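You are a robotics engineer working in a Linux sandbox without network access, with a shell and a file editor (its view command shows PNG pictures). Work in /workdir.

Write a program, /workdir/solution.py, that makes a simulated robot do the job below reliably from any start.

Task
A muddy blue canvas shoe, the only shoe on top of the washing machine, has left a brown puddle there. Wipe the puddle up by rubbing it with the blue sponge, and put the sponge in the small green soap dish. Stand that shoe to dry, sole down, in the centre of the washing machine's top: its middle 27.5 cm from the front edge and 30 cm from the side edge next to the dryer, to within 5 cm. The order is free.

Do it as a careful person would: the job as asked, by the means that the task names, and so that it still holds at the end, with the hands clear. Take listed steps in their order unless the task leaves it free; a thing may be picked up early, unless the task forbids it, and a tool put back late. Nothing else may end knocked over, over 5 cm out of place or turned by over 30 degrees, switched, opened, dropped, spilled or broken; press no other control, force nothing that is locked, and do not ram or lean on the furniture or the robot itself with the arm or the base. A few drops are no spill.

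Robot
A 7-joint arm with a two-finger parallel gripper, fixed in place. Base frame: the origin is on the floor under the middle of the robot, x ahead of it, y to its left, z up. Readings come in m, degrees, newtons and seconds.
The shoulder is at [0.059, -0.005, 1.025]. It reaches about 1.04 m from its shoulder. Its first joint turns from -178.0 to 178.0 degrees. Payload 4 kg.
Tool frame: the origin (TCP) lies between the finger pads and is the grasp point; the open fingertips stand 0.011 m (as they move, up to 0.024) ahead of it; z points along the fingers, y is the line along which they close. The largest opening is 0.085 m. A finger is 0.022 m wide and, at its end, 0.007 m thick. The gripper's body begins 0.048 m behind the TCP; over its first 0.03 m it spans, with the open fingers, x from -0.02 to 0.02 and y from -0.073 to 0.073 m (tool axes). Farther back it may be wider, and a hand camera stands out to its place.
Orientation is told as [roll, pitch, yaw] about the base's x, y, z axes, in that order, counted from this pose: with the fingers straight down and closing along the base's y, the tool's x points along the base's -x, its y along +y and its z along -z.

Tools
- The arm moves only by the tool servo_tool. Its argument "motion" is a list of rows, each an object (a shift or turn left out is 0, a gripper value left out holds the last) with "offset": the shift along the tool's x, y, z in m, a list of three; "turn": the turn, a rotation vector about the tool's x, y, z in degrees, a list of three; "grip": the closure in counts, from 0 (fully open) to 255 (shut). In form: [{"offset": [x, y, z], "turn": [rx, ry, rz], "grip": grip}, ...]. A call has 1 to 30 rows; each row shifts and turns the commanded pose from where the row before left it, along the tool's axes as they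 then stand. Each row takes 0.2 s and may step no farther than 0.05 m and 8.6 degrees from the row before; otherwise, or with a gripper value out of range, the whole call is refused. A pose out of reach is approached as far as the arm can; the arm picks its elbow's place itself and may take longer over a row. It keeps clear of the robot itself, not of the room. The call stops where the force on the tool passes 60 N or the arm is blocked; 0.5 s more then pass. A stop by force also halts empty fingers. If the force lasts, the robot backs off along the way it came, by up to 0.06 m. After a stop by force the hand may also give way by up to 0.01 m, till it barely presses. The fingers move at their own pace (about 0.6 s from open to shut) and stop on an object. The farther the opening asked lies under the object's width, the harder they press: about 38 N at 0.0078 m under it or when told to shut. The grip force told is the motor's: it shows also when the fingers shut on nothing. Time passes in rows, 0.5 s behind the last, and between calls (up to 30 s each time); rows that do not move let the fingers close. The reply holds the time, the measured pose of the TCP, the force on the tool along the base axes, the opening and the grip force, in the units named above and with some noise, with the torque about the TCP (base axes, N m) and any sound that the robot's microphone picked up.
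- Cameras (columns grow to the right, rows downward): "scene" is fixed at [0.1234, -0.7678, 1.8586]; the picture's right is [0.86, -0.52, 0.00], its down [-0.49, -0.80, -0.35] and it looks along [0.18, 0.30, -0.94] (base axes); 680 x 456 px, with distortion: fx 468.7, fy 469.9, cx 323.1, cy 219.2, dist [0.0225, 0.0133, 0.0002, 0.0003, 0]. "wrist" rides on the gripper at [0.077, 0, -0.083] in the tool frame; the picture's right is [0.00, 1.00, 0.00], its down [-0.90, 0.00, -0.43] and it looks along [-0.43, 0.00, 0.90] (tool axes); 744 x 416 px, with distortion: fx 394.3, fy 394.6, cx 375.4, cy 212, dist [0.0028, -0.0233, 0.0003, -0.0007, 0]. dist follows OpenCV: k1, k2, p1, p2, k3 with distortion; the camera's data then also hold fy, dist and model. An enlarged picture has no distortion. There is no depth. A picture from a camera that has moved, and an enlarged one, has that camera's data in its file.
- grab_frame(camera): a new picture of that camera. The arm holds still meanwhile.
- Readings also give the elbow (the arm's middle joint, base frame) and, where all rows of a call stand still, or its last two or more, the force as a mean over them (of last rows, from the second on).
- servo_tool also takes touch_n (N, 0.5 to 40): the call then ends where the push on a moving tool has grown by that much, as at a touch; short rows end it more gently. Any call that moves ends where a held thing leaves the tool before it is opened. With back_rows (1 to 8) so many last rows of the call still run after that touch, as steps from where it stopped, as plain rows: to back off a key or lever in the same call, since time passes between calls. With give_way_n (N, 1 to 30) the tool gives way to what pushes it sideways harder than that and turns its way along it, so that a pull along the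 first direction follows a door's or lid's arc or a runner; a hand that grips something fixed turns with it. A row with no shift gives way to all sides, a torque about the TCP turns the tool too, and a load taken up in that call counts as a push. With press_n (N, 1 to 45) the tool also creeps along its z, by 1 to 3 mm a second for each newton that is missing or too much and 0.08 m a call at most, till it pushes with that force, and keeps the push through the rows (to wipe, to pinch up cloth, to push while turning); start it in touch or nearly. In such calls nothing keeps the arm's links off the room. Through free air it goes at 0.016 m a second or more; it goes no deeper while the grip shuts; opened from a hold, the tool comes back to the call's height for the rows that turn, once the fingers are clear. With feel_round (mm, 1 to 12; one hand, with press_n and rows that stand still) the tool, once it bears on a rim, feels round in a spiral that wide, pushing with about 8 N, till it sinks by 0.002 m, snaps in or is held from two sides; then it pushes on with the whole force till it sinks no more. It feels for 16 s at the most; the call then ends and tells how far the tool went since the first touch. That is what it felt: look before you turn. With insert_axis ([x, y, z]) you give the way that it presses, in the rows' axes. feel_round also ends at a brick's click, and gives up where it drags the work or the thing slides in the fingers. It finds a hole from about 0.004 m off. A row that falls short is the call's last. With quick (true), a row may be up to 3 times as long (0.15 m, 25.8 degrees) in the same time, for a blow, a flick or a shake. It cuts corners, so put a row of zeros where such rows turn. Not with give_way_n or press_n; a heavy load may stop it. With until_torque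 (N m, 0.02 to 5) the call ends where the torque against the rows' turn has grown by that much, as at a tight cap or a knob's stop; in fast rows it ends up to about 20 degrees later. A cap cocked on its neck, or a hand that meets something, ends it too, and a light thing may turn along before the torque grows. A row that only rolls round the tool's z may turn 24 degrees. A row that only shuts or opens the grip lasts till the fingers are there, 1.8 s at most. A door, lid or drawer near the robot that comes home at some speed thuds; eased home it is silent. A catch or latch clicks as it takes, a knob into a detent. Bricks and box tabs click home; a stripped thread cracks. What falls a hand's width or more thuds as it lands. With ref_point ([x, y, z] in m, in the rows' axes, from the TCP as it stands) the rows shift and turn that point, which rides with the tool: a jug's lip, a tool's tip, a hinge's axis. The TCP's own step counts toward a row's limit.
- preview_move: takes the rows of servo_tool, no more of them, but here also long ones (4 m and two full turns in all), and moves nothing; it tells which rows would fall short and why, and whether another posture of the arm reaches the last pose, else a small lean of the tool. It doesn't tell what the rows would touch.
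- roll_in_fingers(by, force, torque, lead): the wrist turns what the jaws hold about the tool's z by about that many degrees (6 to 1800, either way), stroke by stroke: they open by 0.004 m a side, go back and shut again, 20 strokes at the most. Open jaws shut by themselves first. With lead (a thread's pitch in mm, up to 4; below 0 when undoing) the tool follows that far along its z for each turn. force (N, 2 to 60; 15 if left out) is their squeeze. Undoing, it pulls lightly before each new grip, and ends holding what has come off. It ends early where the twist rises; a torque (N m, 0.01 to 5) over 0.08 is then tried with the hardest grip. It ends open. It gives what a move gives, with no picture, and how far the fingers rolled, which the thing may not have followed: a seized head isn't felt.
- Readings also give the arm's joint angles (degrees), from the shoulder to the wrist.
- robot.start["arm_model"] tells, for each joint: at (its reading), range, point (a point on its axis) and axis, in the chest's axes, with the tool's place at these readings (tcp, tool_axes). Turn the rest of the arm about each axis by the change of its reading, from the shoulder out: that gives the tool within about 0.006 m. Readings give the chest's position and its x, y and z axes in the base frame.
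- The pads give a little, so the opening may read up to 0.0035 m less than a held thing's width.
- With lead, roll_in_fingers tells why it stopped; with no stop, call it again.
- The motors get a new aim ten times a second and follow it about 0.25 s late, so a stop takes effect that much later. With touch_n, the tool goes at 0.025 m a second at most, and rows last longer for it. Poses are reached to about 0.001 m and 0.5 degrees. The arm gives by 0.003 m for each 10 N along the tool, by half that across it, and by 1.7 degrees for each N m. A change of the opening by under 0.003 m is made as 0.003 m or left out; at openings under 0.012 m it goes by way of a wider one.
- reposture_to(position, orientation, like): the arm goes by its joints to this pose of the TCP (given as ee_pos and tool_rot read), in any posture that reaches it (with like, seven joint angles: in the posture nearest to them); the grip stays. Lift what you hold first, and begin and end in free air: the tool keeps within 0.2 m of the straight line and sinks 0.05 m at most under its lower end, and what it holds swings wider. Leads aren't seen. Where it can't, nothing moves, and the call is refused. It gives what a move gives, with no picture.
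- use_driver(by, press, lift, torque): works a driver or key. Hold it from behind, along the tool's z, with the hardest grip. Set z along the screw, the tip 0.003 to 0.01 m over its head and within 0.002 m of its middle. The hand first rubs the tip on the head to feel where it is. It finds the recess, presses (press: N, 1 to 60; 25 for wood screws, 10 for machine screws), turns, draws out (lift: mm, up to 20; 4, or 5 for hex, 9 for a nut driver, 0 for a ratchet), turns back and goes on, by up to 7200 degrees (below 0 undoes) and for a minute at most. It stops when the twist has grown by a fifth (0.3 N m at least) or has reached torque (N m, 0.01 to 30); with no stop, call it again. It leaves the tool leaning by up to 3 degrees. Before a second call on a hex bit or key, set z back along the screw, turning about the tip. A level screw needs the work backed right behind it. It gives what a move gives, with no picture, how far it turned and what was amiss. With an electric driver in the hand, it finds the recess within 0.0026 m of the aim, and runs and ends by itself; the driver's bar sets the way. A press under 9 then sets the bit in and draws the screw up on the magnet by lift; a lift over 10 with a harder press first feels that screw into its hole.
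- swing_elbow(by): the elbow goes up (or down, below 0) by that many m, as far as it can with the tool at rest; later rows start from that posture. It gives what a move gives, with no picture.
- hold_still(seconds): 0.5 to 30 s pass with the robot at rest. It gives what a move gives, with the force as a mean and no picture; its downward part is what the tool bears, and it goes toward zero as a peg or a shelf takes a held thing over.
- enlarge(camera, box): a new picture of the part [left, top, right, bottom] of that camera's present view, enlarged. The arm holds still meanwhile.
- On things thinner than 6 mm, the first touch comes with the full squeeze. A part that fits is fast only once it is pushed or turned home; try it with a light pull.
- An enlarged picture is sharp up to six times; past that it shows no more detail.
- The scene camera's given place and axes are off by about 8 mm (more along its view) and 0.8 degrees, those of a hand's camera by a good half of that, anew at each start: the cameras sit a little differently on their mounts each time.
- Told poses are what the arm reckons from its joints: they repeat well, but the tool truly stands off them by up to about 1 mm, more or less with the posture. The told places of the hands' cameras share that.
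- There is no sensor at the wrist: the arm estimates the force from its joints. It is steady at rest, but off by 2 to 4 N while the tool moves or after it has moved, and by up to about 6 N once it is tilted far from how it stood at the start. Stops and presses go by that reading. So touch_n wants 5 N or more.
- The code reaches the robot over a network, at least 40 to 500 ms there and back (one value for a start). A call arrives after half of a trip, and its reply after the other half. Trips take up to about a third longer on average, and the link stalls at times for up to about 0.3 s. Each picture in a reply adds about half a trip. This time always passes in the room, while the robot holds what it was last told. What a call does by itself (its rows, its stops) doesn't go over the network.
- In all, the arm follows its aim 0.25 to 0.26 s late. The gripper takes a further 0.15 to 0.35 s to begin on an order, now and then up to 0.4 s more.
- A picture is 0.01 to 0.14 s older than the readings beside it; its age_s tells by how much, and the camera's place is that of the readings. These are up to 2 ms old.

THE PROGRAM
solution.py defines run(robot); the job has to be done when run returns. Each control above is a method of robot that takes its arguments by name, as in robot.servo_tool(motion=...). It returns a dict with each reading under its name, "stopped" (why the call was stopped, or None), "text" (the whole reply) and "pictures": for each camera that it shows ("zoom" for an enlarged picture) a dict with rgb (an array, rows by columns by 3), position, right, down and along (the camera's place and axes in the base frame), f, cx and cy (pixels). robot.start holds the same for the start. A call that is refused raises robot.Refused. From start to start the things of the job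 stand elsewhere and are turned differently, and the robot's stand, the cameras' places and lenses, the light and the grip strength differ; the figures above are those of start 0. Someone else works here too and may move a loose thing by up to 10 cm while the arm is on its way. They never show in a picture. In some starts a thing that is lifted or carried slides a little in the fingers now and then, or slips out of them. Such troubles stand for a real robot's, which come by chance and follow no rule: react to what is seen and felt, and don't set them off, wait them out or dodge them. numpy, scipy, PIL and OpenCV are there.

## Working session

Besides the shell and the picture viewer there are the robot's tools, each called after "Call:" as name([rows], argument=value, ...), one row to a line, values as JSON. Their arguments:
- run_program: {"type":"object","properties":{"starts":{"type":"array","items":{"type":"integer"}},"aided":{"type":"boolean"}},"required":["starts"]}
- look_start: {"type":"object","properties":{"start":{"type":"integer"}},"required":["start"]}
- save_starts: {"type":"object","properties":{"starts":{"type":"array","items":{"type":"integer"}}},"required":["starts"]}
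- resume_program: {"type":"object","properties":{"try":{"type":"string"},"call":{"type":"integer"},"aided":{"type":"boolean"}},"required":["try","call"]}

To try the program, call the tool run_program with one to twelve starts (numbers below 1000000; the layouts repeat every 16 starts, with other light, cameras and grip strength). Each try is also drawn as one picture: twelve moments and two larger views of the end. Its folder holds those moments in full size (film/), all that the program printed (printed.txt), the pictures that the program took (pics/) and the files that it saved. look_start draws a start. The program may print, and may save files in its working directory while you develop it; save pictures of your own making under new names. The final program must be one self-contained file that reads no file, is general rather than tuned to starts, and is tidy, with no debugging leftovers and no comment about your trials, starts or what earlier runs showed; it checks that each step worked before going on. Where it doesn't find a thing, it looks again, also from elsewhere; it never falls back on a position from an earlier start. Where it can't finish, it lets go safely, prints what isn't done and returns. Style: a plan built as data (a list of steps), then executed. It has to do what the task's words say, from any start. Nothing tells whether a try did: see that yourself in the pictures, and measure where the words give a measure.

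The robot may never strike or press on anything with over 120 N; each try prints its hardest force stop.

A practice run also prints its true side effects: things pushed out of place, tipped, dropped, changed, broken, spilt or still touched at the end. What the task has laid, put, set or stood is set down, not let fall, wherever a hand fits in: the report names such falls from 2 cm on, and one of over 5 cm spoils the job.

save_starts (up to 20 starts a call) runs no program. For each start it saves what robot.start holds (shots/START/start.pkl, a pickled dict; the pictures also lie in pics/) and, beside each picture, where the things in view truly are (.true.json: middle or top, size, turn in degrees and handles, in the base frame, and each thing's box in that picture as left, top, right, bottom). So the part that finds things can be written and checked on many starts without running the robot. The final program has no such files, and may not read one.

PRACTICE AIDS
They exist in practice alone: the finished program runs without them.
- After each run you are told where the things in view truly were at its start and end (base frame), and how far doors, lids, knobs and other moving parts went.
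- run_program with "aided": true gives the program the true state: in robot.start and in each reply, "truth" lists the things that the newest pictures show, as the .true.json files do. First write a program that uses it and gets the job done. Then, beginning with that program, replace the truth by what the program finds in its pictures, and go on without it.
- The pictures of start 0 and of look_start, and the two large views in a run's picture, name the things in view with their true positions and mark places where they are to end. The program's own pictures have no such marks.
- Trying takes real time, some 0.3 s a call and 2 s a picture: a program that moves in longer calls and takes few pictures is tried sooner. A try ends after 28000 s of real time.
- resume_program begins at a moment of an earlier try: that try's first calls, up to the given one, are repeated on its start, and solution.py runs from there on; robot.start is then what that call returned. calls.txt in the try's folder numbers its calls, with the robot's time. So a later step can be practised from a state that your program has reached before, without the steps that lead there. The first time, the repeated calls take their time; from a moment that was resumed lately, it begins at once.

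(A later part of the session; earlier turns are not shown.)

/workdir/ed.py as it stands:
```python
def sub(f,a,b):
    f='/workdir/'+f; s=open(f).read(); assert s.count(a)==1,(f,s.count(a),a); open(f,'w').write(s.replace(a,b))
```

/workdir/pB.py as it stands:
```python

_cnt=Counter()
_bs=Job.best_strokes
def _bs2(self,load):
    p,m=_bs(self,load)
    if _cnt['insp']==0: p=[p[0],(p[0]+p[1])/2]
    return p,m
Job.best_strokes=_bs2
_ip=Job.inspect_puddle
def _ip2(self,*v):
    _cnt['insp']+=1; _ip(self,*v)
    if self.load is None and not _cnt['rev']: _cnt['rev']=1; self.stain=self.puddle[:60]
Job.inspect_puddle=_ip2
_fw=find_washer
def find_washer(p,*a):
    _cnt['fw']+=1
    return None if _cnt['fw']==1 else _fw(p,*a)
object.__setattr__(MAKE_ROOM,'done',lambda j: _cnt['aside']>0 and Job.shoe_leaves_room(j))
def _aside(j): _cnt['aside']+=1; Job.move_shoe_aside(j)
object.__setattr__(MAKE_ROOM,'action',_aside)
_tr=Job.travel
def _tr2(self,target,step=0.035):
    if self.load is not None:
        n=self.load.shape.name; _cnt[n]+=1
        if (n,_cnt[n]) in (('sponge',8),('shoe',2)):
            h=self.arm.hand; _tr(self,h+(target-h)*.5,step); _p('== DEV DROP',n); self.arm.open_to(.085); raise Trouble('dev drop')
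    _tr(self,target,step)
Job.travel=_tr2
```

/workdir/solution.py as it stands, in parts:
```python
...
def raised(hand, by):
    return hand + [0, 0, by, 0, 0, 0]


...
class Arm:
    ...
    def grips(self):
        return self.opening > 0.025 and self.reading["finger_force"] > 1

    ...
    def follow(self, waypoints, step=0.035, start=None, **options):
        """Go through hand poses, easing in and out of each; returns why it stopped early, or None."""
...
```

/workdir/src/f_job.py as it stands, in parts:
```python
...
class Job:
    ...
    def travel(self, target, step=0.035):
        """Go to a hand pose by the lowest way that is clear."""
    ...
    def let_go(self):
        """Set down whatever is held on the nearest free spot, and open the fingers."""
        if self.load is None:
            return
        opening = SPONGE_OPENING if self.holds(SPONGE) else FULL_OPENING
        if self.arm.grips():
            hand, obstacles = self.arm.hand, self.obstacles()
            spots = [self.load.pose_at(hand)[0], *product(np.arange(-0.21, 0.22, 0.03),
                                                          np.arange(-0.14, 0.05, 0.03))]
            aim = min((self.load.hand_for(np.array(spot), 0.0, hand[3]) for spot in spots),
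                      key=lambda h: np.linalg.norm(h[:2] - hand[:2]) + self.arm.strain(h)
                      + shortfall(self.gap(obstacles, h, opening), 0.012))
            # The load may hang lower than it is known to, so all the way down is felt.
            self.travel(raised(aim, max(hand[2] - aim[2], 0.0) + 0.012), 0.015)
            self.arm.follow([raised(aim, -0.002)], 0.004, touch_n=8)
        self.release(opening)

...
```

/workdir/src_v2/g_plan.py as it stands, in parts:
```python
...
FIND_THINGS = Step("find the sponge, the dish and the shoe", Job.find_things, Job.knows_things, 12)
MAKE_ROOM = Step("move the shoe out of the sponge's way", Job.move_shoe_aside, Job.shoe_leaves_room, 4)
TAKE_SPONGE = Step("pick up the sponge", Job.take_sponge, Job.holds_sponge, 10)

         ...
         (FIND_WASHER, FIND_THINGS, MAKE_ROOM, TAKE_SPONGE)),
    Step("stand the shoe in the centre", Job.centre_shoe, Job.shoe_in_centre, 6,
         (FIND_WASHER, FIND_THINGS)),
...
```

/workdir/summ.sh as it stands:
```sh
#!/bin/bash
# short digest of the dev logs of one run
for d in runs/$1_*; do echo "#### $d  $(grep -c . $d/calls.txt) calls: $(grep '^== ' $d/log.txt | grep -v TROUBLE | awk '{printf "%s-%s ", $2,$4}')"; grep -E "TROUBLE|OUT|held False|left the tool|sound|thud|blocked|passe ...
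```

Call:
run_program(starts=[133,405,406,408,411,400,401,402,403,404,407,410])

```text
start 133: the program ran to its end; ended at 153 s after 75 calls; force stops 0; side effects: none; picture: runs/021_start133/film.png
truly, at the start (base frame, m): blue sponge middle [0.191, -0.643, 0.865]; soap dish middle [0.324, -0.508, 0.86], turned -8.0 degrees; canvas shoe middle [0.057, -0.665, 0.897], turned 135.0 degrees; washer top top [0.28, -0.59, 0.85], turned -135.0 degrees; washer soap drawer middle [0.271, -0.319, 0.77], slid to 0.0 (shut 0.0, open 0.2); washer program dial middle [0.078, -0.382, 0.776], turned to -0.0 degrees (shut 0.0, open 315.0); stain remover middle [0.42, -0.628, 1.385], turned -134.0 degrees; wool wash middle [0.491, -0.573, 1.395], turned -134.0 degrees
truly, at the end (base frame, m): blue sponge middle [0.32, -0.506, 0.869]; soap dish middle [0.322, -0.507, 0.86], turned -8.0 degrees; canvas shoe middle [0.274, -0.596, 0.897], turned 164.0 degrees; washer program dial middle [0.078, -0.382, 0.776], turned to -0.0 degrees (shut 0.0, open 315.0); washer soap drawer middle [0.271, -0.319, 0.77], slid to 0.0 (shut 0.0, open 0.2); stain remover middle [0.366, -0.685, 1.385], turned -135.0 degrees; stain remover middle [0.42, -0.628, 1.385], turned -134.0 degrees; spray starch middle [0.317, -0.744, 1.393], turned -131.0 degrees
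truly, parts that move: washer soap drawer slides from 0 (shut) to 200 (open) mm: 0 at the start, 0 to 0 on the way, 0 at the end; washer program dial turns from 0 (shut) to 315 (open) degrees: -0 at the start, -0 to -0 on the way, -0 at the end; dryer water tank slides from 0 (shut) to 200 (open) mm: 0 at the start, 0 to 0 on the way, 0 at the end
done

start 405: the program ran to its end; ended at 158 s after 75 calls; force stops 0; side effects: none; picture: runs/021_start405/film.png
truly, at the start (base frame, m): blue sponge middle [0.191, -0.643, 0.865]; soap dish middle [0.324, -0.508, 0.86], turned -8.0 degrees; canvas shoe middle [0.057, -0.665, 0.897], turned 135.0 degrees; washer top top [0.28, -0.59, 0.85], turned -135.0 degrees; laundry door middle [0.356, 0.123, 1.051], slid to 0.89 (shut 0.0, open 0.895); washer soap drawer middle [0.271, -0.319, 0.77], slid to 0.0 (shut 0.0, open 0.2); wool wash middle [0.55, -0.503, 1.395], turned -135.0 degrees; wool wash middle [0.491, -0.573, 1.395], turned -134.0 degrees
truly, at the end (base frame, m): blue sponge middle [0.322, -0.51, 0.869]; soap dish middle [0.324, -0.508, 0.86], turned -8.0 degrees; canvas shoe middle [0.269, -0.599, 0.897], turned 153.0 degrees; washer program dial middle [0.078, -0.382, 0.776], turned to -0.0 degrees (shut 0.0, open 315.0); washer soap drawer middle [0.271, -0.319, 0.77], slid to 0.0 (shut 0.0, open 0.2); stain remover middle [0.366, -0.685, 1.385], turned -135.0 degrees; stain remover middle [0.42, -0.628, 1.385], turned -134.0 degrees; spray starch middle [0.317, -0.744, 1.393], turned -131.0 degrees
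truly, parts that move: laundry door slides from 0 (shut) to 895 (open) mm: 890 at the start, 890 to 890 on the way, 890 at the end; washer soap drawer slides from 0 (shut) to 200 (open) mm: 0 at the start, 0 to 0 on the way, 0 at the end; washer program dial turns from 0 (shut) to 315 (open) degrees: -0 at the start, -0 to -0 on the way, -0 at the end; dryer water tank slides from 0 (shut) to 200 (open) mm: 0 at the start, 0 to 0 on the way, 0 at the end
done

start 406: the program ran to its end; ended at 158 s after 82 calls; force stops 0; side effects: none; picture: runs/021_start406/film.png
truly, at the start (base frame, m): blue sponge middle [0.262, -0.714, 0.865]; soap dish middle [0.398, -0.578, 0.86], turned 101.0 degrees; canvas shoe middle [0.128, -0.735, 0.897], turned 135.0 degrees; washer top top [0.35, -0.661, 0.85], turned -135.0 degrees; washer soap drawer middle [0.341, -0.39, 0.77], slid to 0.0 (shut 0.0, open 0.2); washer program dial middle [0.149, -0.453, 0.776], turned to -0.0 degrees (shut 0.0, open 315.0); laundry door middle [0.426, 0.052, 1.051], slid to 0.89 (shut 0.0, open 0.895)
truly, at the end (base frame, m): blue sponge middle [0.396, -0.576, 0.869]; soap dish middle [0.398, -0.578, 0.86], turned 101.0 degrees; canvas shoe middle [0.338, -0.665, 0.897], turned 134.0 degrees; washer program dial middle [0.149, -0.453, 0.776], turned to -0.0 degrees (shut 0.0, open 315.0); washer soap drawer middle [0.341, -0.39, 0.77], slid to 0.0 (shut 0.0, open 0.2); stain remover middle [0.436, -0.756, 1.385], turned -135.0 degrees; stain remover middle [0.491, -0.698, 1.385], turned -134.0 degrees
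truly, parts that move: washer soap drawer slides from 0 (shut) to 200 (open) mm: 0 at the start, 0 to 0 on the way, 0 at the end; washer program dial turns from 0 (shut) to 315 (open) degrees: -0 at the start, -0 to -0 on the way, -0 at the end; laundry door slides from 0 (shut) to 895 (open) mm: 890 at the start, 890 to 890 on the way, 890 at the end; dryer water tank slides from 0 (shut) to 200 (open) mm: 0 at the start, 0 to 0 on the way, 0 at the end
done

start 408: the program ran to its end; ended at 150 s after 75 calls; force stops 0; side effects: none; picture: runs/021_start408/film.png
truly, at the start (base frame, m): blue sponge middle [0.226, -0.679, 0.865]; soap dish middle [0.389, -0.577, 0.86], turned -116.0 degrees; canvas shoe middle [0.092, -0.7, 0.897], turned 135.0 degrees; washer top top [0.315, -0.626, 0.85], turned -135.0 degrees; washer program dial middle [0.114, -0.418, 0.776], turned to -0.0 degrees (shut 0.0, open 315.0); washer power button middle [0.01, -0.533, 0.76], slid to -0.0 (shut 0.0, open 0.002); washer start button middle [-0.065, -0.607, 0.76], slid to -0.0 (shut 0.0, open 0.002)
truly, at the end (base frame, m): blue sponge middle [0.39, -0.575, 0.869]; soap dish middle [0.389, -0.577, 0.86], turned -116.0 degrees; canvas shoe middle [0.299, -0.639, 0.897], turned 133.0 degrees; washer program dial middle [0.114, -0.418, 0.776], turned to -0.0 degrees (shut 0.0, open 315.0); washer soap drawer middle [0.306, -0.355, 0.77], slid to 0.0 (shut 0.0, open 0.2); stain remover middle [0.401, -0.72, 1.385], turned -135.0 degrees; stain remover middle [0.456, -0.663, 1.385], turned -134.0 degrees; spray starch middle [0.352, -0.779, 1.393], turned -131.0 degrees
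truly, parts that move: washer program dial turns from 0 (shut) to 315 (open) degrees: -0 at the start, -0 to -0 on the way, -0 at the end; washer power button slides from 0 (shut) to 2 (open) mm: -0 at the start, -0 to -0 on the way, -0 at the end; washer start button slides from 0 (shut) to 2 (open) mm: -0 at the start, -0 to -0 on the way, -0 at the end; washer soap drawer slides from 0 (shut) to 200 (open) mm: 0 at the start, 0 to 0 on the way, 0 at the end; dryer water tank slides from 0 (shut) to 200 (open) mm: 0 at the start, 0 to 0 on the way, 0 at the end
done

start 411: the program ran to its end; ended at 179 s after 91 calls; force stops 0; side effects: none; picture: runs/021_start411/film.png
truly, at the start (base frame, m): blue sponge middle [0.226, -0.679, 0.865]; soap dish middle [0.327, -0.537, 0.86], turned 71.0 degrees; canvas shoe middle [0.076, -0.713, 0.897], turned 123.0 degrees; washer top top [0.315, -0.626, 0.85], turned -135.0 degrees; washer program dial middle [0.114, -0.418, 0.776], turned to -0.0 degrees (shut 0.0, open 315.0); washer soap drawer middle [0.306, -0.355, 0.77], slid to 0.0 (shut 0.0, open 0.2); washer power button middle [0.01, -0.533, 0.76], slid to -0.0 (shut 0.0, open 0.002)
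truly, at the end (base frame, m): blue sponge middle [0.328, -0.535, 0.869]; soap dish middle [0.327, -0.537, 0.86], turned 71.0 degrees; canvas shoe middle [0.31, -0.643, 0.897], turned 175.0 degrees; washer top top [0.315, -0.626, 0.85], turned -135.0 degrees; washer program dial middle [0.114, -0.418, 0.776], turned to -0.0 degrees (shut 0.0, open 315.0); washer soap drawer middle [0.306, -0.355, 0.77], slid to 0.0 (shut 0.0, open 0.2); stain remover middle [0.401, -0.72, 1.385], turned -135.0 degrees; stain remover middle [0.456, -0.663, 1.385], turned -134.0 degrees; laundry pod middle [0.315, -0.843, 0.862], turned -48.0 degrees; spray starch middle [0.352, -0.779, 1.393], turned -131.0 degrees
truly, parts that move: washer program dial turns from 0 (shut) to 315 (open) degrees: -0 at the start, -0 to -0 on the way, -0 at the end; washer soap drawer slides from 0 (shut) to 200 (open) mm: 0 at the start, 0 to 0 on the way, 0 at the end; washer power button slides from 0 (shut) to 2 (open) mm: -0 at the start, -0 to -0 on the way, -0 at the end; dryer water tank slides from 0 (shut) to 200 (open) mm: 0 at the start, 0 to 0 on the way, 0 at the end
stand the shoe in the centre: the arm was stopped: it fell short of its aim
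stand the shoe in the centre: the arm was stopped: it fell short of its aim
done

start 400: the program ran to its end; ended at 154 s after 78 calls; force stops 0; side effects: none; picture: runs/021_start400/film.png
truly, at the start (base frame, m): blue sponge middle [0.262, -0.714, 0.865]; soap dish middle [0.526, -0.597, 0.86], turned 108.0 degrees; canvas shoe middle [0.128, -0.735, 0.897], turned 135.0 degrees; washer top top [0.35, -0.661, 0.85], turned -135.0 degrees; washer soap drawer middle [0.341, -0.39, 0.77], slid to 0.0 (shut 0.0, open 0.2); washer program dial middle [0.149, -0.453, 0.776], turned to -0.0 degrees (shut 0.0, open 315.0); laundry door middle [0.426, 0.052, 1.051], slid to 0.89 (shut 0.0, open 0.895)
truly, at the end (base frame, m): blue sponge middle [0.527, -0.595, 0.869]; soap dish middle [0.527, -0.597, 0.86], turned 108.0 degrees; canvas shoe middle [0.351, -0.658, 0.897], turned 133.0 degrees; washer program dial middle [0.149, -0.453, 0.776], turned to -0.0 degrees (shut 0.0, open 315.0); washer soap drawer middle [0.341, -0.39, 0.77], slid to 0.0 (shut 0.0, open 0.2); stain remover middle [0.436, -0.756, 1.385], turned -135.0 degrees; stain remover middle [0.491, -0.698, 1.385], turned -134.0 degrees
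truly, parts that move: washer soap drawer slides from 0 (shut) to 200 (open) mm: 0 at the start, 0 to 0 on the way, 0 at the end; washer program dial turns from 0 (shut) to 315 (open) degrees: -0 at the start, -0 to -0 on the way, -0 at the end; laundry door slides from 0 (shut) to 895 (open) mm: 890 at the start, 890 to 890 on the way, 890 at the end; dryer water tank slides from 0 (shut) to 200 (open) mm: 0 at the start, 0 to 0 on the way, 0 at the end
done

start 401: the program ran to its end; ended at 166 s after 76 calls; force stops 0; side effects: none; picture: runs/021_start401/film.png
truly, at the start (base frame, m): blue sponge middle [0.262, -0.643, 0.865]; soap dish middle [0.51, -0.426, 0.86], turned -173.0 degrees; canvas shoe middle [0.128, -0.665, 0.897], turned 135.0 degrees; washer top top [0.35, -0.59, 0.85], turned -135.0 degrees; washer power button middle [0.045, -0.498, 0.76], slid to -0.0 (shut 0.0, open 0.002); washer program dial middle [0.149, -0.382, 0.776], turned to -0.0 degrees (shut 0.0, open 315.0); washer start button middle [-0.029, -0.572, 0.76], slid to -0.0 (shut 0.0, open 0.002)
truly, at the end (base frame, m): blue sponge middle [0.507, -0.427, 0.869]; soap dish middle [0.509, -0.426, 0.86], turned -173.0 degrees; canvas shoe middle [0.349, -0.591, 0.897], turned 133.0 degrees; washer program dial middle [0.149, -0.382, 0.776], turned to -0.0 degrees (shut 0.0, open 315.0); washer soap drawer middle [0.341, -0.319, 0.77], slid to 0.0 (shut 0.0, open 0.2); stain remover middle [0.436, -0.685, 1.385], turned -135.0 degrees; stain remover middle [0.491, -0.628, 1.385], turned -134.0 degrees
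truly, parts that move: washer power button slides from 0 (shut) to 2 (open) mm: -0 at the start, -0 to -0 on the way, -0 at the end; washer program dial turns from 0 (shut) to 315 (open) degrees: -0 at the start, -0 to -0 on the way, -0 at the end; washer start button slides from 0 (shut) to 2 (open) mm: -0 at the start, -0 to -0 on the way, -0 at the end; washer soap drawer slides from 0 (shut) to 200 (open) mm: 0 at the start, 0 to 0 on the way, 0 at the end; dryer water tank slides from 0 (shut) to 200 (open) mm: 0 at the start, 0 to 0 on the way, 0 at the end
done

start 402: the program ran to its end; ended at 161 s after 76 calls; force stops 0; side effects: none; picture: runs/021_start402/film.png
truly, at the start (base frame, m): blue sponge middle [0.262, -0.643, 0.865]; soap dish middle [0.511, -0.541, 0.86], turned 29.0 degrees; canvas shoe middle [0.11, -0.674, 0.897], turned 152.0 degrees; washer top top [0.35, -0.59, 0.85], turned -135.0 degrees; washer program dial middle [0.149, -0.382, 0.776], turned to -0.0 degrees (shut 0.0, open 315.0); washer soap drawer middle [0.341, -0.319, 0.77], slid to 0.0 (shut 0.0, open 0.2)
truly, at the end (base frame, m): blue sponge middle [0.51, -0.541, 0.869]; soap dish middle [0.511, -0.541, 0.86], turned 29.0 degrees; canvas shoe middle [0.349, -0.587, 0.897], turned 148.0 degrees; washer program dial middle [0.149, -0.382, 0.776], turned to -0.0 degrees (shut 0.0, open 315.0); washer soap drawer middle [0.341, -0.319, 0.77], slid to 0.0 (shut 0.0, open 0.2); stain remover middle [0.436, -0.685, 1.385], turned -135.0 degrees; stain remover middle [0.491, -0.628, 1.385], turned -134.0 degrees
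truly, parts that move: washer program dial turns from 0 (shut) to 315 (open) degrees: -0 at the start, -0 to -0 on the way, -0 at the end; washer soap drawer slides from 0 (shut) to 200 (open) mm: 0 at the start, 0 to 0 on the way, 0 at the end; dryer water tank slides from 0 (shut) to 200 (open) mm: 0 at the start, 0 to 0 on the way, 0 at the end
done

start 403: the program ran to its end; ended at 186 s after 76 calls; force stops 0; side effects: none; picture: runs/021_start403/film.png
truly, at the start (base frame, m): blue sponge middle [0.227, -0.679, 0.865]; soap dish middle [0.461, -0.629, 0.86], turned 13.0 degrees; canvas shoe middle [0.092, -0.7, 0.897], turned 135.0 degrees; washer top top [0.315, -0.626, 0.85], turned -135.0 degrees; washer program dial middle [0.114, -0.418, 0.776], turned to -0.0 degrees (shut 0.0, open 315.0); washer power button middle [0.01, -0.533, 0.76], slid to -0.0 (shut 0.0, open 0.002); washer start button middle [-0.064, -0.607, 0.76], slid to -0.0 (shut 0.0, open 0.002); washer soap drawer middle [0.306, -0.355, 0.77], slid to 0.0 (shut 0.0, open 0.2)
truly, at the end (base frame, m): blue sponge middle [0.46, -0.63, 0.869]; soap dish middle [0.461, -0.629, 0.86], turned 13.0 degrees; canvas shoe middle [0.313, -0.629, 0.897], turned 133.0 degrees; washer program dial middle [0.114, -0.418, 0.776], turned to -0.0 degrees (shut 0.0, open 315.0); washer soap drawer middle [0.306, -0.355, 0.77], slid to 0.0 (shut 0.0, open 0.2); stain remover middle [0.401, -0.72, 1.385], turned -135.0 degrees; stain remover middle [0.456, -0.663, 1.385], turned -134.0 degrees; spray starch middle [0.352, -0.779, 1.393], turned -131.0 degrees
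truly, parts that move: washer program dial turns from 0 (shut) to 315 (open) degrees: -0 at the start, -0 to -0 on the way, -0 at the end; washer power button slides from 0 (shut) to 2 (open) mm: -0 at the start, -0 to -0 on the way, -0 at the end; washer start button slides from 0 (shut) to 2 (open) mm: -0 at the start, -0 to -0 on the way, -0 at the end; washer soap drawer slides from 0 (shut) to 200 (open) mm: 0 at the start, 0 to 0 on the way, 0 at the end; dryer water tank slides from 0 (shut) to 200 (open) mm: 0 at the start, 0 to 0 on the way, 0 at the end
done

start 404: the program ran to its end; ended at 157 s after 76 calls; force stops 0; side effects: none; picture: runs/021_start404/film.png
truly, at the start (base frame, m): blue sponge middle [0.262, -0.714, 0.865]; soap dish middle [0.55, -0.562, 0.86], turned -155.0 degrees; canvas shoe middle [0.128, -0.735, 0.897], turned 135.0 degrees; washer top top [0.35, -0.661, 0.85], turned -135.0 degrees; washer program dial middle [0.149, -0.453, 0.776], turned to -0.0 degrees (shut 0.0, open 315.0); washer power button middle [0.045, -0.568, 0.76], slid to -0.0 (shut 0.0, open 0.002)
truly, at the end (base frame, m): blue sponge middle [0.549, -0.562, 0.869]; soap dish middle [0.55, -0.562, 0.86], turned -155.0 degrees; canvas shoe middle [0.352, -0.661, 0.897], turned 133.0 degrees; washer program dial middle [0.149, -0.453, 0.776], turned to -0.0 degrees (shut 0.0, open 315.0); washer soap drawer middle [0.341, -0.39, 0.77], slid to 0.0 (shut 0.0, open 0.2); stain remover middle [0.436, -0.756, 1.385], turned -135.0 degrees; stain remover middle [0.491, -0.698, 1.385], turned -134.0 degrees; spray starch middle [0.388, -0.814, 1.393], turned -131.0 degrees
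truly, parts that move: washer program dial turns from 0 (shut) to 315 (open) degrees: -0 at the start, -0 to -0 on the way, -0 at the end; washer power button slides from 0 (shut) to 2 (open) mm: -0 at the start, -0 to -0 on the way, -0 at the end; washer soap drawer slides from 0 (shut) to 200 (open) mm: 0 at the start, 0 to 0 on the way, 0 at the end; washer start button slides from 0 (shut) to 2 (open) mm: -0 at the start, -0 to -0 on the way, -0 at the end; dryer water tank slides from 0 (shut) to 200 (open) mm: 0 at the start, 0 to 0 on the way, 0 at the end
done

start 407: the program ran to its end; ended at 171 s after 75 calls; force stops 0; side effects: none; picture: runs/021_start407/film.png
truly, at the start (base frame, m): blue sponge middle [0.227, -0.679, 0.865]; soap dish middle [0.54, -0.54, 0.86], turned 119.0 degrees; canvas shoe middle [0.128, -0.737, 0.897], turned -54.0 degrees; washer top top [0.315, -0.626, 0.85], turned -135.0 degrees; washer soap drawer middle [0.306, -0.355, 0.77], slid to 0.0 (shut 0.0, open 0.2); washer program dial middle [0.114, -0.418, 0.776], turned to -0.0 degrees (shut 0.0, open 315.0); laundry door middle [0.391, 0.087, 1.051], slid to 0.89 (shut 0.0, open 0.895)
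truly, at the end (base frame, m): blue sponge middle [0.539, -0.54, 0.869]; soap dish middle [0.541, -0.54, 0.86], turned 119.0 degrees; canvas shoe middle [0.31, -0.631, 0.897], turned -55.0 degrees; washer program dial middle [0.114, -0.418, 0.776], turned to -0.0 degrees (shut 0.0, open 315.0); washer soap drawer middle [0.306, -0.355, 0.77], slid to 0.0 (shut 0.0, open 0.2); laundry pod middle [0.316, -0.843, 0.862], turned -47.0 degrees
truly, parts that move: washer soap drawer slides from 0 (shut) to 200 (open) mm: 0 at the start, 0 to 0 on the way, 0 at the end; washer program dial turns from 0 (shut) to 315 (open) degrees: -0 at the start, -0 to -0 on the way, -0 at the end; laundry door slides from 0 (shut) to 895 (open) mm: 890 at the start, 890 to 890 on the way, 890 at the end; dryer water tank slides from 0 (shut) to 200 (open) mm: 0 at the start, 0 to 0 on the way, 0 at the end
done

start 410: the program ran to its end; ended at 175 s after 75 calls; force stops 0; side effects: none; picture: runs/021_start410/film.png
truly, at the start (base frame, m): blue sponge middle [0.227, -0.679, 0.865]; soap dish middle [0.355, -0.479, 0.86], turned -24.0 degrees; canvas shoe middle [0.092, -0.7, 0.897], turned 135.0 degrees; washer top top [0.315, -0.626, 0.85], turned -135.0 degrees; washer soap drawer middle [0.306, -0.355, 0.77], slid to 0.0 (shut 0.0, open 0.2); laundry door middle [0.391, 0.087, 1.051], slid to 0.89 (shut 0.0, open 0.895)
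truly, at the end (base frame, m): blue sponge middle [0.351, -0.479, 0.869]; soap dish middle [0.353, -0.478, 0.86], turned -24.0 degrees; canvas shoe middle [0.312, -0.628, 0.897], turned 133.0 degrees; washer program dial middle [0.114, -0.418, 0.776], turned to -0.0 degrees (shut 0.0, open 315.0); washer soap drawer middle [0.306, -0.355, 0.77], slid to 0.0 (shut 0.0, open 0.2); stain remover middle [0.401, -0.72, 1.385], turned -135.0 degrees; stain remover middle [0.456, -0.663, 1.385], turned -134.0 degrees
truly, parts that move: washer soap drawer slides from 0 (shut) to 200 (open) mm: 0 at the start, 0 to 0 on the way, 0 at the end; laundry door slides from 0 (shut) to 895 (open) mm: 890 at the start, 890 to 890 on the way, 890 at the end; washer program dial turns from 0 (shut) to 315 (open) degrees: -0 at the start, -0 to -0 on the way, -0 at the end; dryer water tank slides from 0 (shut) to 200 (open) mm: 0 at the start, 0 to 0 on the way, 0 at the end
done
```

```bash
cd /workdir && ./summ.sh 021 | grep -vE "^   stain" | cut -c1-200; awk '/== stand/{f=1} /== draw/{if(f)exit} f' runs/021_start411/log.txt | grep -v -E "pic wrist|cpu|-- let_go|cmp" | cut -c1-200 | sed 's/  */ /g; s/sponge \[.*shoe \[/shoe [/' | head -40
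```

```text
#### runs/021_start133  75 calls: find-washer's find-puddle pick-the wipe-the put-sponge stand-shoe draw-and let- 
#### runs/021_start400  78 calls: find-washer's find-puddle pick-the wipe-the put-sponge stand-shoe draw-and let- 
#### runs/021_start401  76 calls: find-washer's find-puddle pick-the wipe-the put-sponge stand-shoe draw-and let- 
#### runs/021_start402  76 calls: find-washer's find-puddle pick-the wipe-the put-sponge stand-shoe draw-and let- 
#### runs/021_start403  76 calls: find-washer's find-puddle pick-the wipe-the put-sponge stand-shoe draw-and let- 
#### runs/021_start404  76 calls: find-washer's find-puddle pick-the wipe-the put-sponge stand-shoe draw-and let- 
#### runs/021_start405  75 calls: find-washer's find-puddle pick-the wipe-the put-sponge stand-shoe draw-and let- 
#### runs/021_start406  82 calls: find-washer's find-puddle pick-the wipe-the put-sponge stand-shoe draw-and let- 
       cmp shoe 0.25 0.77 OUT
#### runs/021_start407  75 calls: find-washer's find-puddle pick-the wipe-the put-sponge stand-shoe draw-and let- 
#### runs/021_start408  75 calls: find-washer's find-puddle pick-the wipe-the put-sponge stand-shoe draw-and let- 
#### runs/021_start410  75 calls: find-washer's find-puddle pick-the wipe-the put-sponge stand-shoe draw-and let- 
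#### runs/021_start411  91 calls: find-washer's find-puddle pick-the wipe-the put-sponge stand-shoe stand-shoe stand-shoe draw-and let- 
== TROUBLE stand the shoe in the centre Trouble('the arm was stopped: it fell short of its aim')
== TROUBLE stand the shoe in the centre Trouble('the arm was stopped: it fell short of its aim')
== stand the shoe in the centre
 -- reach_for
55 move 13 t 121.5 [ 0.222 -0.136 0.166 76.706 20.1 0.094] F [0.7, 1.2, 0.4] w 0.0675 0.0 q [-99, 44, -8, 50, -6, 70, 37] 
56 move 1 0 t 122.6 [ 0.223 -0.137 0.166 76.606 20.1 0.094] F [0.5, 1.0, 0.5] w 0.085 0.0 q [-99, 44, -8, 50, -6, 70, 37] 
 look shoe [ 0.227 -0.108 257.777]
58 move 10 t 126.1 [ 0.225 -0.115 0.11 77.706 20.1 0.094] F [0.3, 0.0, 1.1] w 0.085 0.0 q [-97, 48, -8, 52, -6, 63, 38] 
60 move 10 t 129.4 [ 0.23 -0.097 0.054 77.706 20.1 0.094] F [0.0, 0.8, 0.7] w 0.085 0.1 q [-96, 53, -8, 53, -6, 58, 38] 
62 move 1 255 t 133.1 [ 0.23 -0.096 0.06 77.735 20. -0.376] F [0.8, 2.6, 6.8] w 0.0371 31.1 q [-96, 53, -7, 52, -6, 59, 38] 
63 move 5 t 135.2 [ 0.23 -0.096 0.076 77.67 19.8 -0.282] F [-0.1, 0.3, -3.0] w 0.0355 33.5 q [-96, 52, -7, 50, -6, 61, 37] 
64 move 23 t 140.4 [ 0.02 0.013 0.088 127.118 20.405 -1.218] F [-6.4, -2.6, 9.8] w 0.0339 35.5 q [-84, 55, -21, 44, -1, 72, 66] 
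== TROUBLE stand the shoe in the centre Trouble('the arm was stopped: it fell short of its aim')
== stand the shoe in the centre
 -- reach_for
65 move 2 t 141.6 [ 0.014 0.016 0.088 127.778 19.902 0.846] F [-0.1, 0.3, -4.1] w 0.0328 32.5 q [-83, 57, -21, 40, -1, 77, 66] 
== TROUBLE stand the shoe in the centre Trouble('the arm was stopped: it fell short of its aim')
== stand the shoe in the centre
 -- reach_for
66 move 2 t 142.8 [ 0.013 0.015 0.101 127.808 20. 0.376] F [-0.3, 1.3, -4.2] w 0.0331 31.6 q [-83, 56, -21, 40, -1, 78, 65] 
67 move 15 t 145.1 [ 0.013 0.015 0.087 127.805 19.5 0.377] F [0.0, 0.3, -2.4] w 0.0335 33.3 q [-83, 57, -21, 41, -1, 76, 66] stopped in row 9: the force on the tool changed by as much as 
68 move 1 0 t 146.3 [ 0.013 0.015 0.087 127.74 19.9 0.188] F [0.1, 0.9, -0.3] w 0.085 0.1 q [-83, 56, -21, 42, -1, 75, 66] 
69 move 12 t 149.3 [ 0.038 -0.016 0.2 127.706 19.496 -5.564] F [0.6, 0.6, 0.1] w 0.085 0.1 q [-86, 48, -20, 39, -1, 82, 67] 
 look shoe [ 0.037 -0.02 301.409]
71 move 2 t 150.6 [ 0.052 -0.044 0.166 121.603 20. -0.188] F [0.6, 0.8, 0.8] w 0.085 0.0 q [-90, 48, -20, 45, -3, 80, 64] 
72 move 1 0 t 151.4 [ 0.053 -0.044 0.166 121.669 19.9 -0.282] F [0.2, 1.0, 0.7] w 0.085 0.0 q [-89, 48, -20, 45, -3, 80, 64] 
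 look shoe [ 0.037 -0.019 300.992]
74 move 10 t 155.0 [ 0.041 -0.026 0.11 120.674 19.9 0.282] F [0.6, 0.0, -0.3] w 0.085 0.0 q [-88, 50, -19, 50, -3, 72, 63] 
76 move 11 t 158.4 [ 0.03 -0.008 0.054 121.238 19.9 -0.094] F [0.5, 0.2, 0.3] w 0.085 0.0 q [-86, 54, -19, 54, -3, 64, 63] 
78 move 1 255 t 161.0 [ 0.03 -0.008 0.059 120.995 20.202 -0.751] F [-0.9, 2.6, 8.2] w 0.0382 33.1 q [-86, 53, -19, 55, -3, 64, 63] 
79 move 5 t 162.6 [ 0.03 -0.008 0.075 121.072 20.2 0. ] F [1.1, 1.2, -3.5] w 0.0359 30.3 q [-86, 53, -19, 52, -3, 67, 63] 
80 move 5 t 164.3 [ 0.008 0.019 0.075 130.937 20.1 -0.094] F [0.6, 1.5, -4.0] w 0.0355 29.5 q [-83, 58, -20, 42, -2, 75, 69] 
81 move 7 t 166.6 [ 0.007 0.02 0.062 130.903 20. -0.188] F [0.3, 1.9, -1.4] w 0.0355 29.8 q [-83, 58, -20, 43, -2, 73, 69] stopped in row 7: the force on the tool changed by as much as w
82 move 1 0 t 168.1 [ 0.007 0.019 0.062 131.304 19.8 -0.188] F [0.6, 2.0, -0.2] w 0.085 0.1 q [-83, 58, -20, 43, -2, 74, 70] 
83 move 12 t 171.1 [ 0.034 -0.012 0.175 130.838 19.8 -0.094] F [2.0, 0.9, -1.2] w 0.085 0.1 q [-84, 54, -20, 29, -2, 91, 69] 
 look shoe [ 0.011 0.008 309.132]
```

```bash
cd /workdir && python - <<'EOF'
from ed import sub
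sub('src/f_job.py','''        if self.arm.grips():
            hand, obstacles = self.arm.hand, self.obstacles()
''','''        if self.arm.grips():
            # The load may hang lower than it is known to: it is raised, and all the way down is felt.
            self.arm.follow([raised(self.arm.hand, 0.015)], 0.007)
            hand, obstacles = self.arm.hand, self.obstacles()
''')
sub('src/f_job.py','''            # The load may hang lower than it is known to, so all the way down is felt.
            self.travel(raised(aim, max(hand[2] - aim[2], 0.0) + 0.012), 0.015)
''','''            self.travel(raised(aim, max(hand[2] - aim[2], 0.012)), 0.015)
''')
sub('src/g_plan.py','Job.shoe_leaves_room, 4)','Job.shoe_leaves_room, 6)')
sub('src/g_plan.py','Job.shoe_in_centre, 6,','Job.shoe_in_centre, 10,')
sub('src/g_plan.py','Job.holds_sponge, 10)','Job.holds_sponge, 12)')
EOF
./build.sh; cat build.sh; awk 'length>110{print FILENAME": "FNR": "length}' solution.py; python -m pyflakes solution.py 2>&1 | head; python - <<'EOF'
import ast,re
src=open('/workdir/solution.py').read(); t=ast.parse(src)
names=set()
for n in ast.walk(t):
    if isinstance(n,(ast.FunctionDef,ast.ClassDef)): names.add(n.name)
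    if isinstance(n,ast.Name) and n.id.isupper(): names.add(n.id)
    if isinstance(n,ast.Attribute) and isinstance(n.ctx,ast.Store): names.add(n.attr)
    if isinstance(n,ast.alias): names.add(n.asname or n.name)
print([n for n in names if len(re.findall(r'\b'+n+r'\b',src))<2])
print(re.findall(r'.*(?:open\(|truth|print\().*',src))
EOF
grep -n "#" solution.py | grep -v -- "-----"
```

```text
1265 solution.py
#!/bin/bash
cd /workdir; if [ "$1" = dev ]; then cat src/*.py devtail.py $2 > solution.py; else cat src/*.py > solution.py; fi; python3 -c "import ast;ast.parse(open('/workdir/solution.py').read())"; wc -l solution.py
python3.13: No module named pyflakes
['run']
['        print(f"{name}: {trouble}")', '    print("not done: " + "; ".join(undone) if undone else "done")']
19:# The furniture.
24:# The job.
425:            # With the sponge or glare in it, only the rim is green.
654:    # Looking.
736:    # Keeping clear.
779:    # Taking and leaving.
878:        # The fit is made as if the hand held the sponge level.
904:            # The load may hang lower than it is known to: it is raised, and all the way down is felt.
916:    # The washer and its things.
966:    # The sponge.
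972:        # The fingers swing forward as they shut, and press the sponge down a little.
976:            # In the dish only its upper edge can be had, so it is set down to be taken afresh.
1097:    # The shoe.
1131:        # The fingers swing forward as they shut, and push the hand up a little.
1168:    # What holds.
```

```bash
cd /workdir && ./build.sh dev pB.py
```

```text
1374 solution.py
```

Call:
run_program(starts=[131,132,137], aided=true)

```text
start 131: the program ran to its end; ended at 325 s after 203 calls; force stops 0; side effects: none; picture: runs/022_start131/film.png
truly, at the start (base frame, m): blue sponge middle [0.227, -0.679, 0.865]; soap dish middle [0.461, -0.629, 0.86], turned 13.0 degrees; canvas shoe middle [0.092, -0.7, 0.897], turned 135.0 degrees; washer top top [0.315, -0.626, 0.85], turned -135.0 degrees; washer soap drawer middle [0.306, -0.355, 0.77], slid to 0.0 (shut 0.0, open 0.2); washer program dial middle [0.114, -0.418, 0.776], turned to -0.0 degrees (shut 0.0, open 315.0)
truly, at the end (base frame, m): blue sponge middle [0.465, -0.627, 0.869]; soap dish middle [0.465, -0.627, 0.86], turned 22.0 degrees; canvas shoe middle [0.312, -0.625, 0.897], turned 127.0 degrees; washer program dial middle [0.114, -0.418, 0.776], turned to -0.0 degrees (shut 0.0, open 315.0); washer soap drawer middle [0.306, -0.355, 0.77], slid to 0.0 (shut 0.0, open 0.2); stain remover middle [0.401, -0.72, 1.385], turned -135.0 degrees; stain remover middle [0.456, -0.663, 1.385], turned -134.0 degrees
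truly, parts that move: washer soap drawer slides from 0 (shut) to 200 (open) mm: 0 at the start, 0 to 0 on the way, 0 at the end; washer program dial turns from 0 (shut) to 315 (open) degrees: -0 at the start, -0 to -0 on the way, -0 at the end; dryer water tank slides from 0 (shut) to 200 (open) mm: 0 at the start, 0 to 0 on the way, 0 at the end
put the sponge in the soap dish: dev drop
pick up the sponge: the sponge sits badly in the fingers
stand the shoe in the centre: dev drop
done

start 132: the program ran to its end; ended at 335 s after 202 calls; force stops 0; side effects: none; picture: runs/022_start132/film.png
truly, at the start (base frame, m): blue sponge middle [0.262, -0.714, 0.865]; soap dish middle [0.55, -0.562, 0.86], turned -155.0 degrees; canvas shoe middle [0.128, -0.735, 0.897], turned 135.0 degrees; washer top top [0.35, -0.661, 0.85], turned -135.0 degrees; washer program dial middle [0.149, -0.453, 0.776], turned to -0.0 degrees (shut 0.0, open 315.0); washer soap drawer middle [0.341, -0.39, 0.77], slid to 0.0 (shut 0.0, open 0.2); laundry door middle [0.426, 0.052, 1.051], slid to 0.89 (shut 0.0, open 0.895)
truly, at the end (base frame, m): blue sponge middle [0.553, -0.564, 0.869]; soap dish middle [0.554, -0.563, 0.86], turned -151.0 degrees; canvas shoe middle [0.356, -0.656, 0.897], turned 128.0 degrees; washer program dial middle [0.149, -0.453, 0.776], turned to -0.0 degrees (shut 0.0, open 315.0); washer soap drawer middle [0.341, -0.39, 0.77], slid to 0.0 (shut 0.0, open 0.2); stain remover middle [0.436, -0.756, 1.385], turned -135.0 degrees; stain remover middle [0.491, -0.698, 1.385], turned -134.0 degrees
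truly, parts that move: washer program dial turns from 0 (shut) to 315 (open) degrees: -0 at the start, -0 to -0 on the way, -0 at the end; washer soap drawer slides from 0 (shut) to 200 (open) mm: 0 at the start, 0 to 0 on the way, 0 at the end; laundry door slides from 0 (shut) to 895 (open) mm: 890 at the start, 890 to 890 on the way, 890 at the end; dryer water tank slides from 0 (shut) to 200 (open) mm: 0 at the start, 0 to 0 on the way, 0 at the end
put the sponge in the soap dish: dev drop
pick up the sponge: the sponge sits badly in the fingers
stand the shoe in the centre: dev drop
done

start 137: the program ran to its end; ended at 335 s after 186 calls; force stops 0; side effects: none; picture: runs/022_start137/film.png
truly, at the start (base frame, m): blue sponge middle [0.227, -0.679, 0.865]; soap dish middle [0.37, -0.344, 0.86], turned 81.0 degrees; canvas shoe middle [0.092, -0.7, 0.897], turned 135.0 degrees; washer top top [0.315, -0.626, 0.85], turned -135.0 degrees; washer soap drawer middle [0.306, -0.355, 0.77], slid to 0.0 (shut 0.0, open 0.2); laundry door middle [0.391, 0.087, 1.051], slid to 0.89 (shut 0.0, open 0.895)
truly, at the end (base frame, m): blue sponge middle [0.362, -0.338, 0.869]; soap dish middle [0.361, -0.34, 0.86], turned 89.0 degrees; canvas shoe middle [0.319, -0.627, 0.897], turned 126.0 degrees; washer program dial middle [0.114, -0.418, 0.776], turned to -0.0 degrees (shut 0.0, open 315.0); washer soap drawer middle [0.306, -0.355, 0.77], slid to 0.0 (shut 0.0, open 0.2); stain remover middle [0.401, -0.72, 1.385], turned -135.0 degrees; stain remover middle [0.456, -0.663, 1.385], turned -134.0 degrees; spray starch middle [0.352, -0.779, 1.393], turned -131.0 degrees
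truly, parts that move: washer soap drawer slides from 0 (shut) to 200 (open) mm: 0 at the start, 0 to 0 on the way, 0 at the end; laundry door slides from 0 (shut) to 895 (open) mm: 890 at the start, 890 to 890 on the way, 890 at the end; washer program dial turns from 0 (shut) to 315 (open) degrees: -0 at the start, -0 to -0 on the way, -0 at the end; dryer water tank slides from 0 (shut) to 200 (open) mm: 0 at the start, 0 to 0 on the way, 0 at the end
put the sponge in the soap dish: dev drop
stand the shoe in the centre: dev drop
done
```

```bash
cd /workdir && ./build.sh && cp solution.py solution_final_candidate.py && tail -12 solution.py
```

```text
1265 solution.py
    except (Trouble, robot.Refused) as trouble:
        print(f"{name}: {trouble}")


def run(robot):
    job, tries = Job(robot), Counter()
    while (step := next_step(job, tries)) is not None:
        tries[step] += 1
        attempt(robot, job, step.name, step.action)
    attempt(robot, job, "let go", Job.let_go)
    undone = [step.name for step in PLAN if not step.done(job)]
    print("not done: " + "; ".join(undone) if undone else "done")
```

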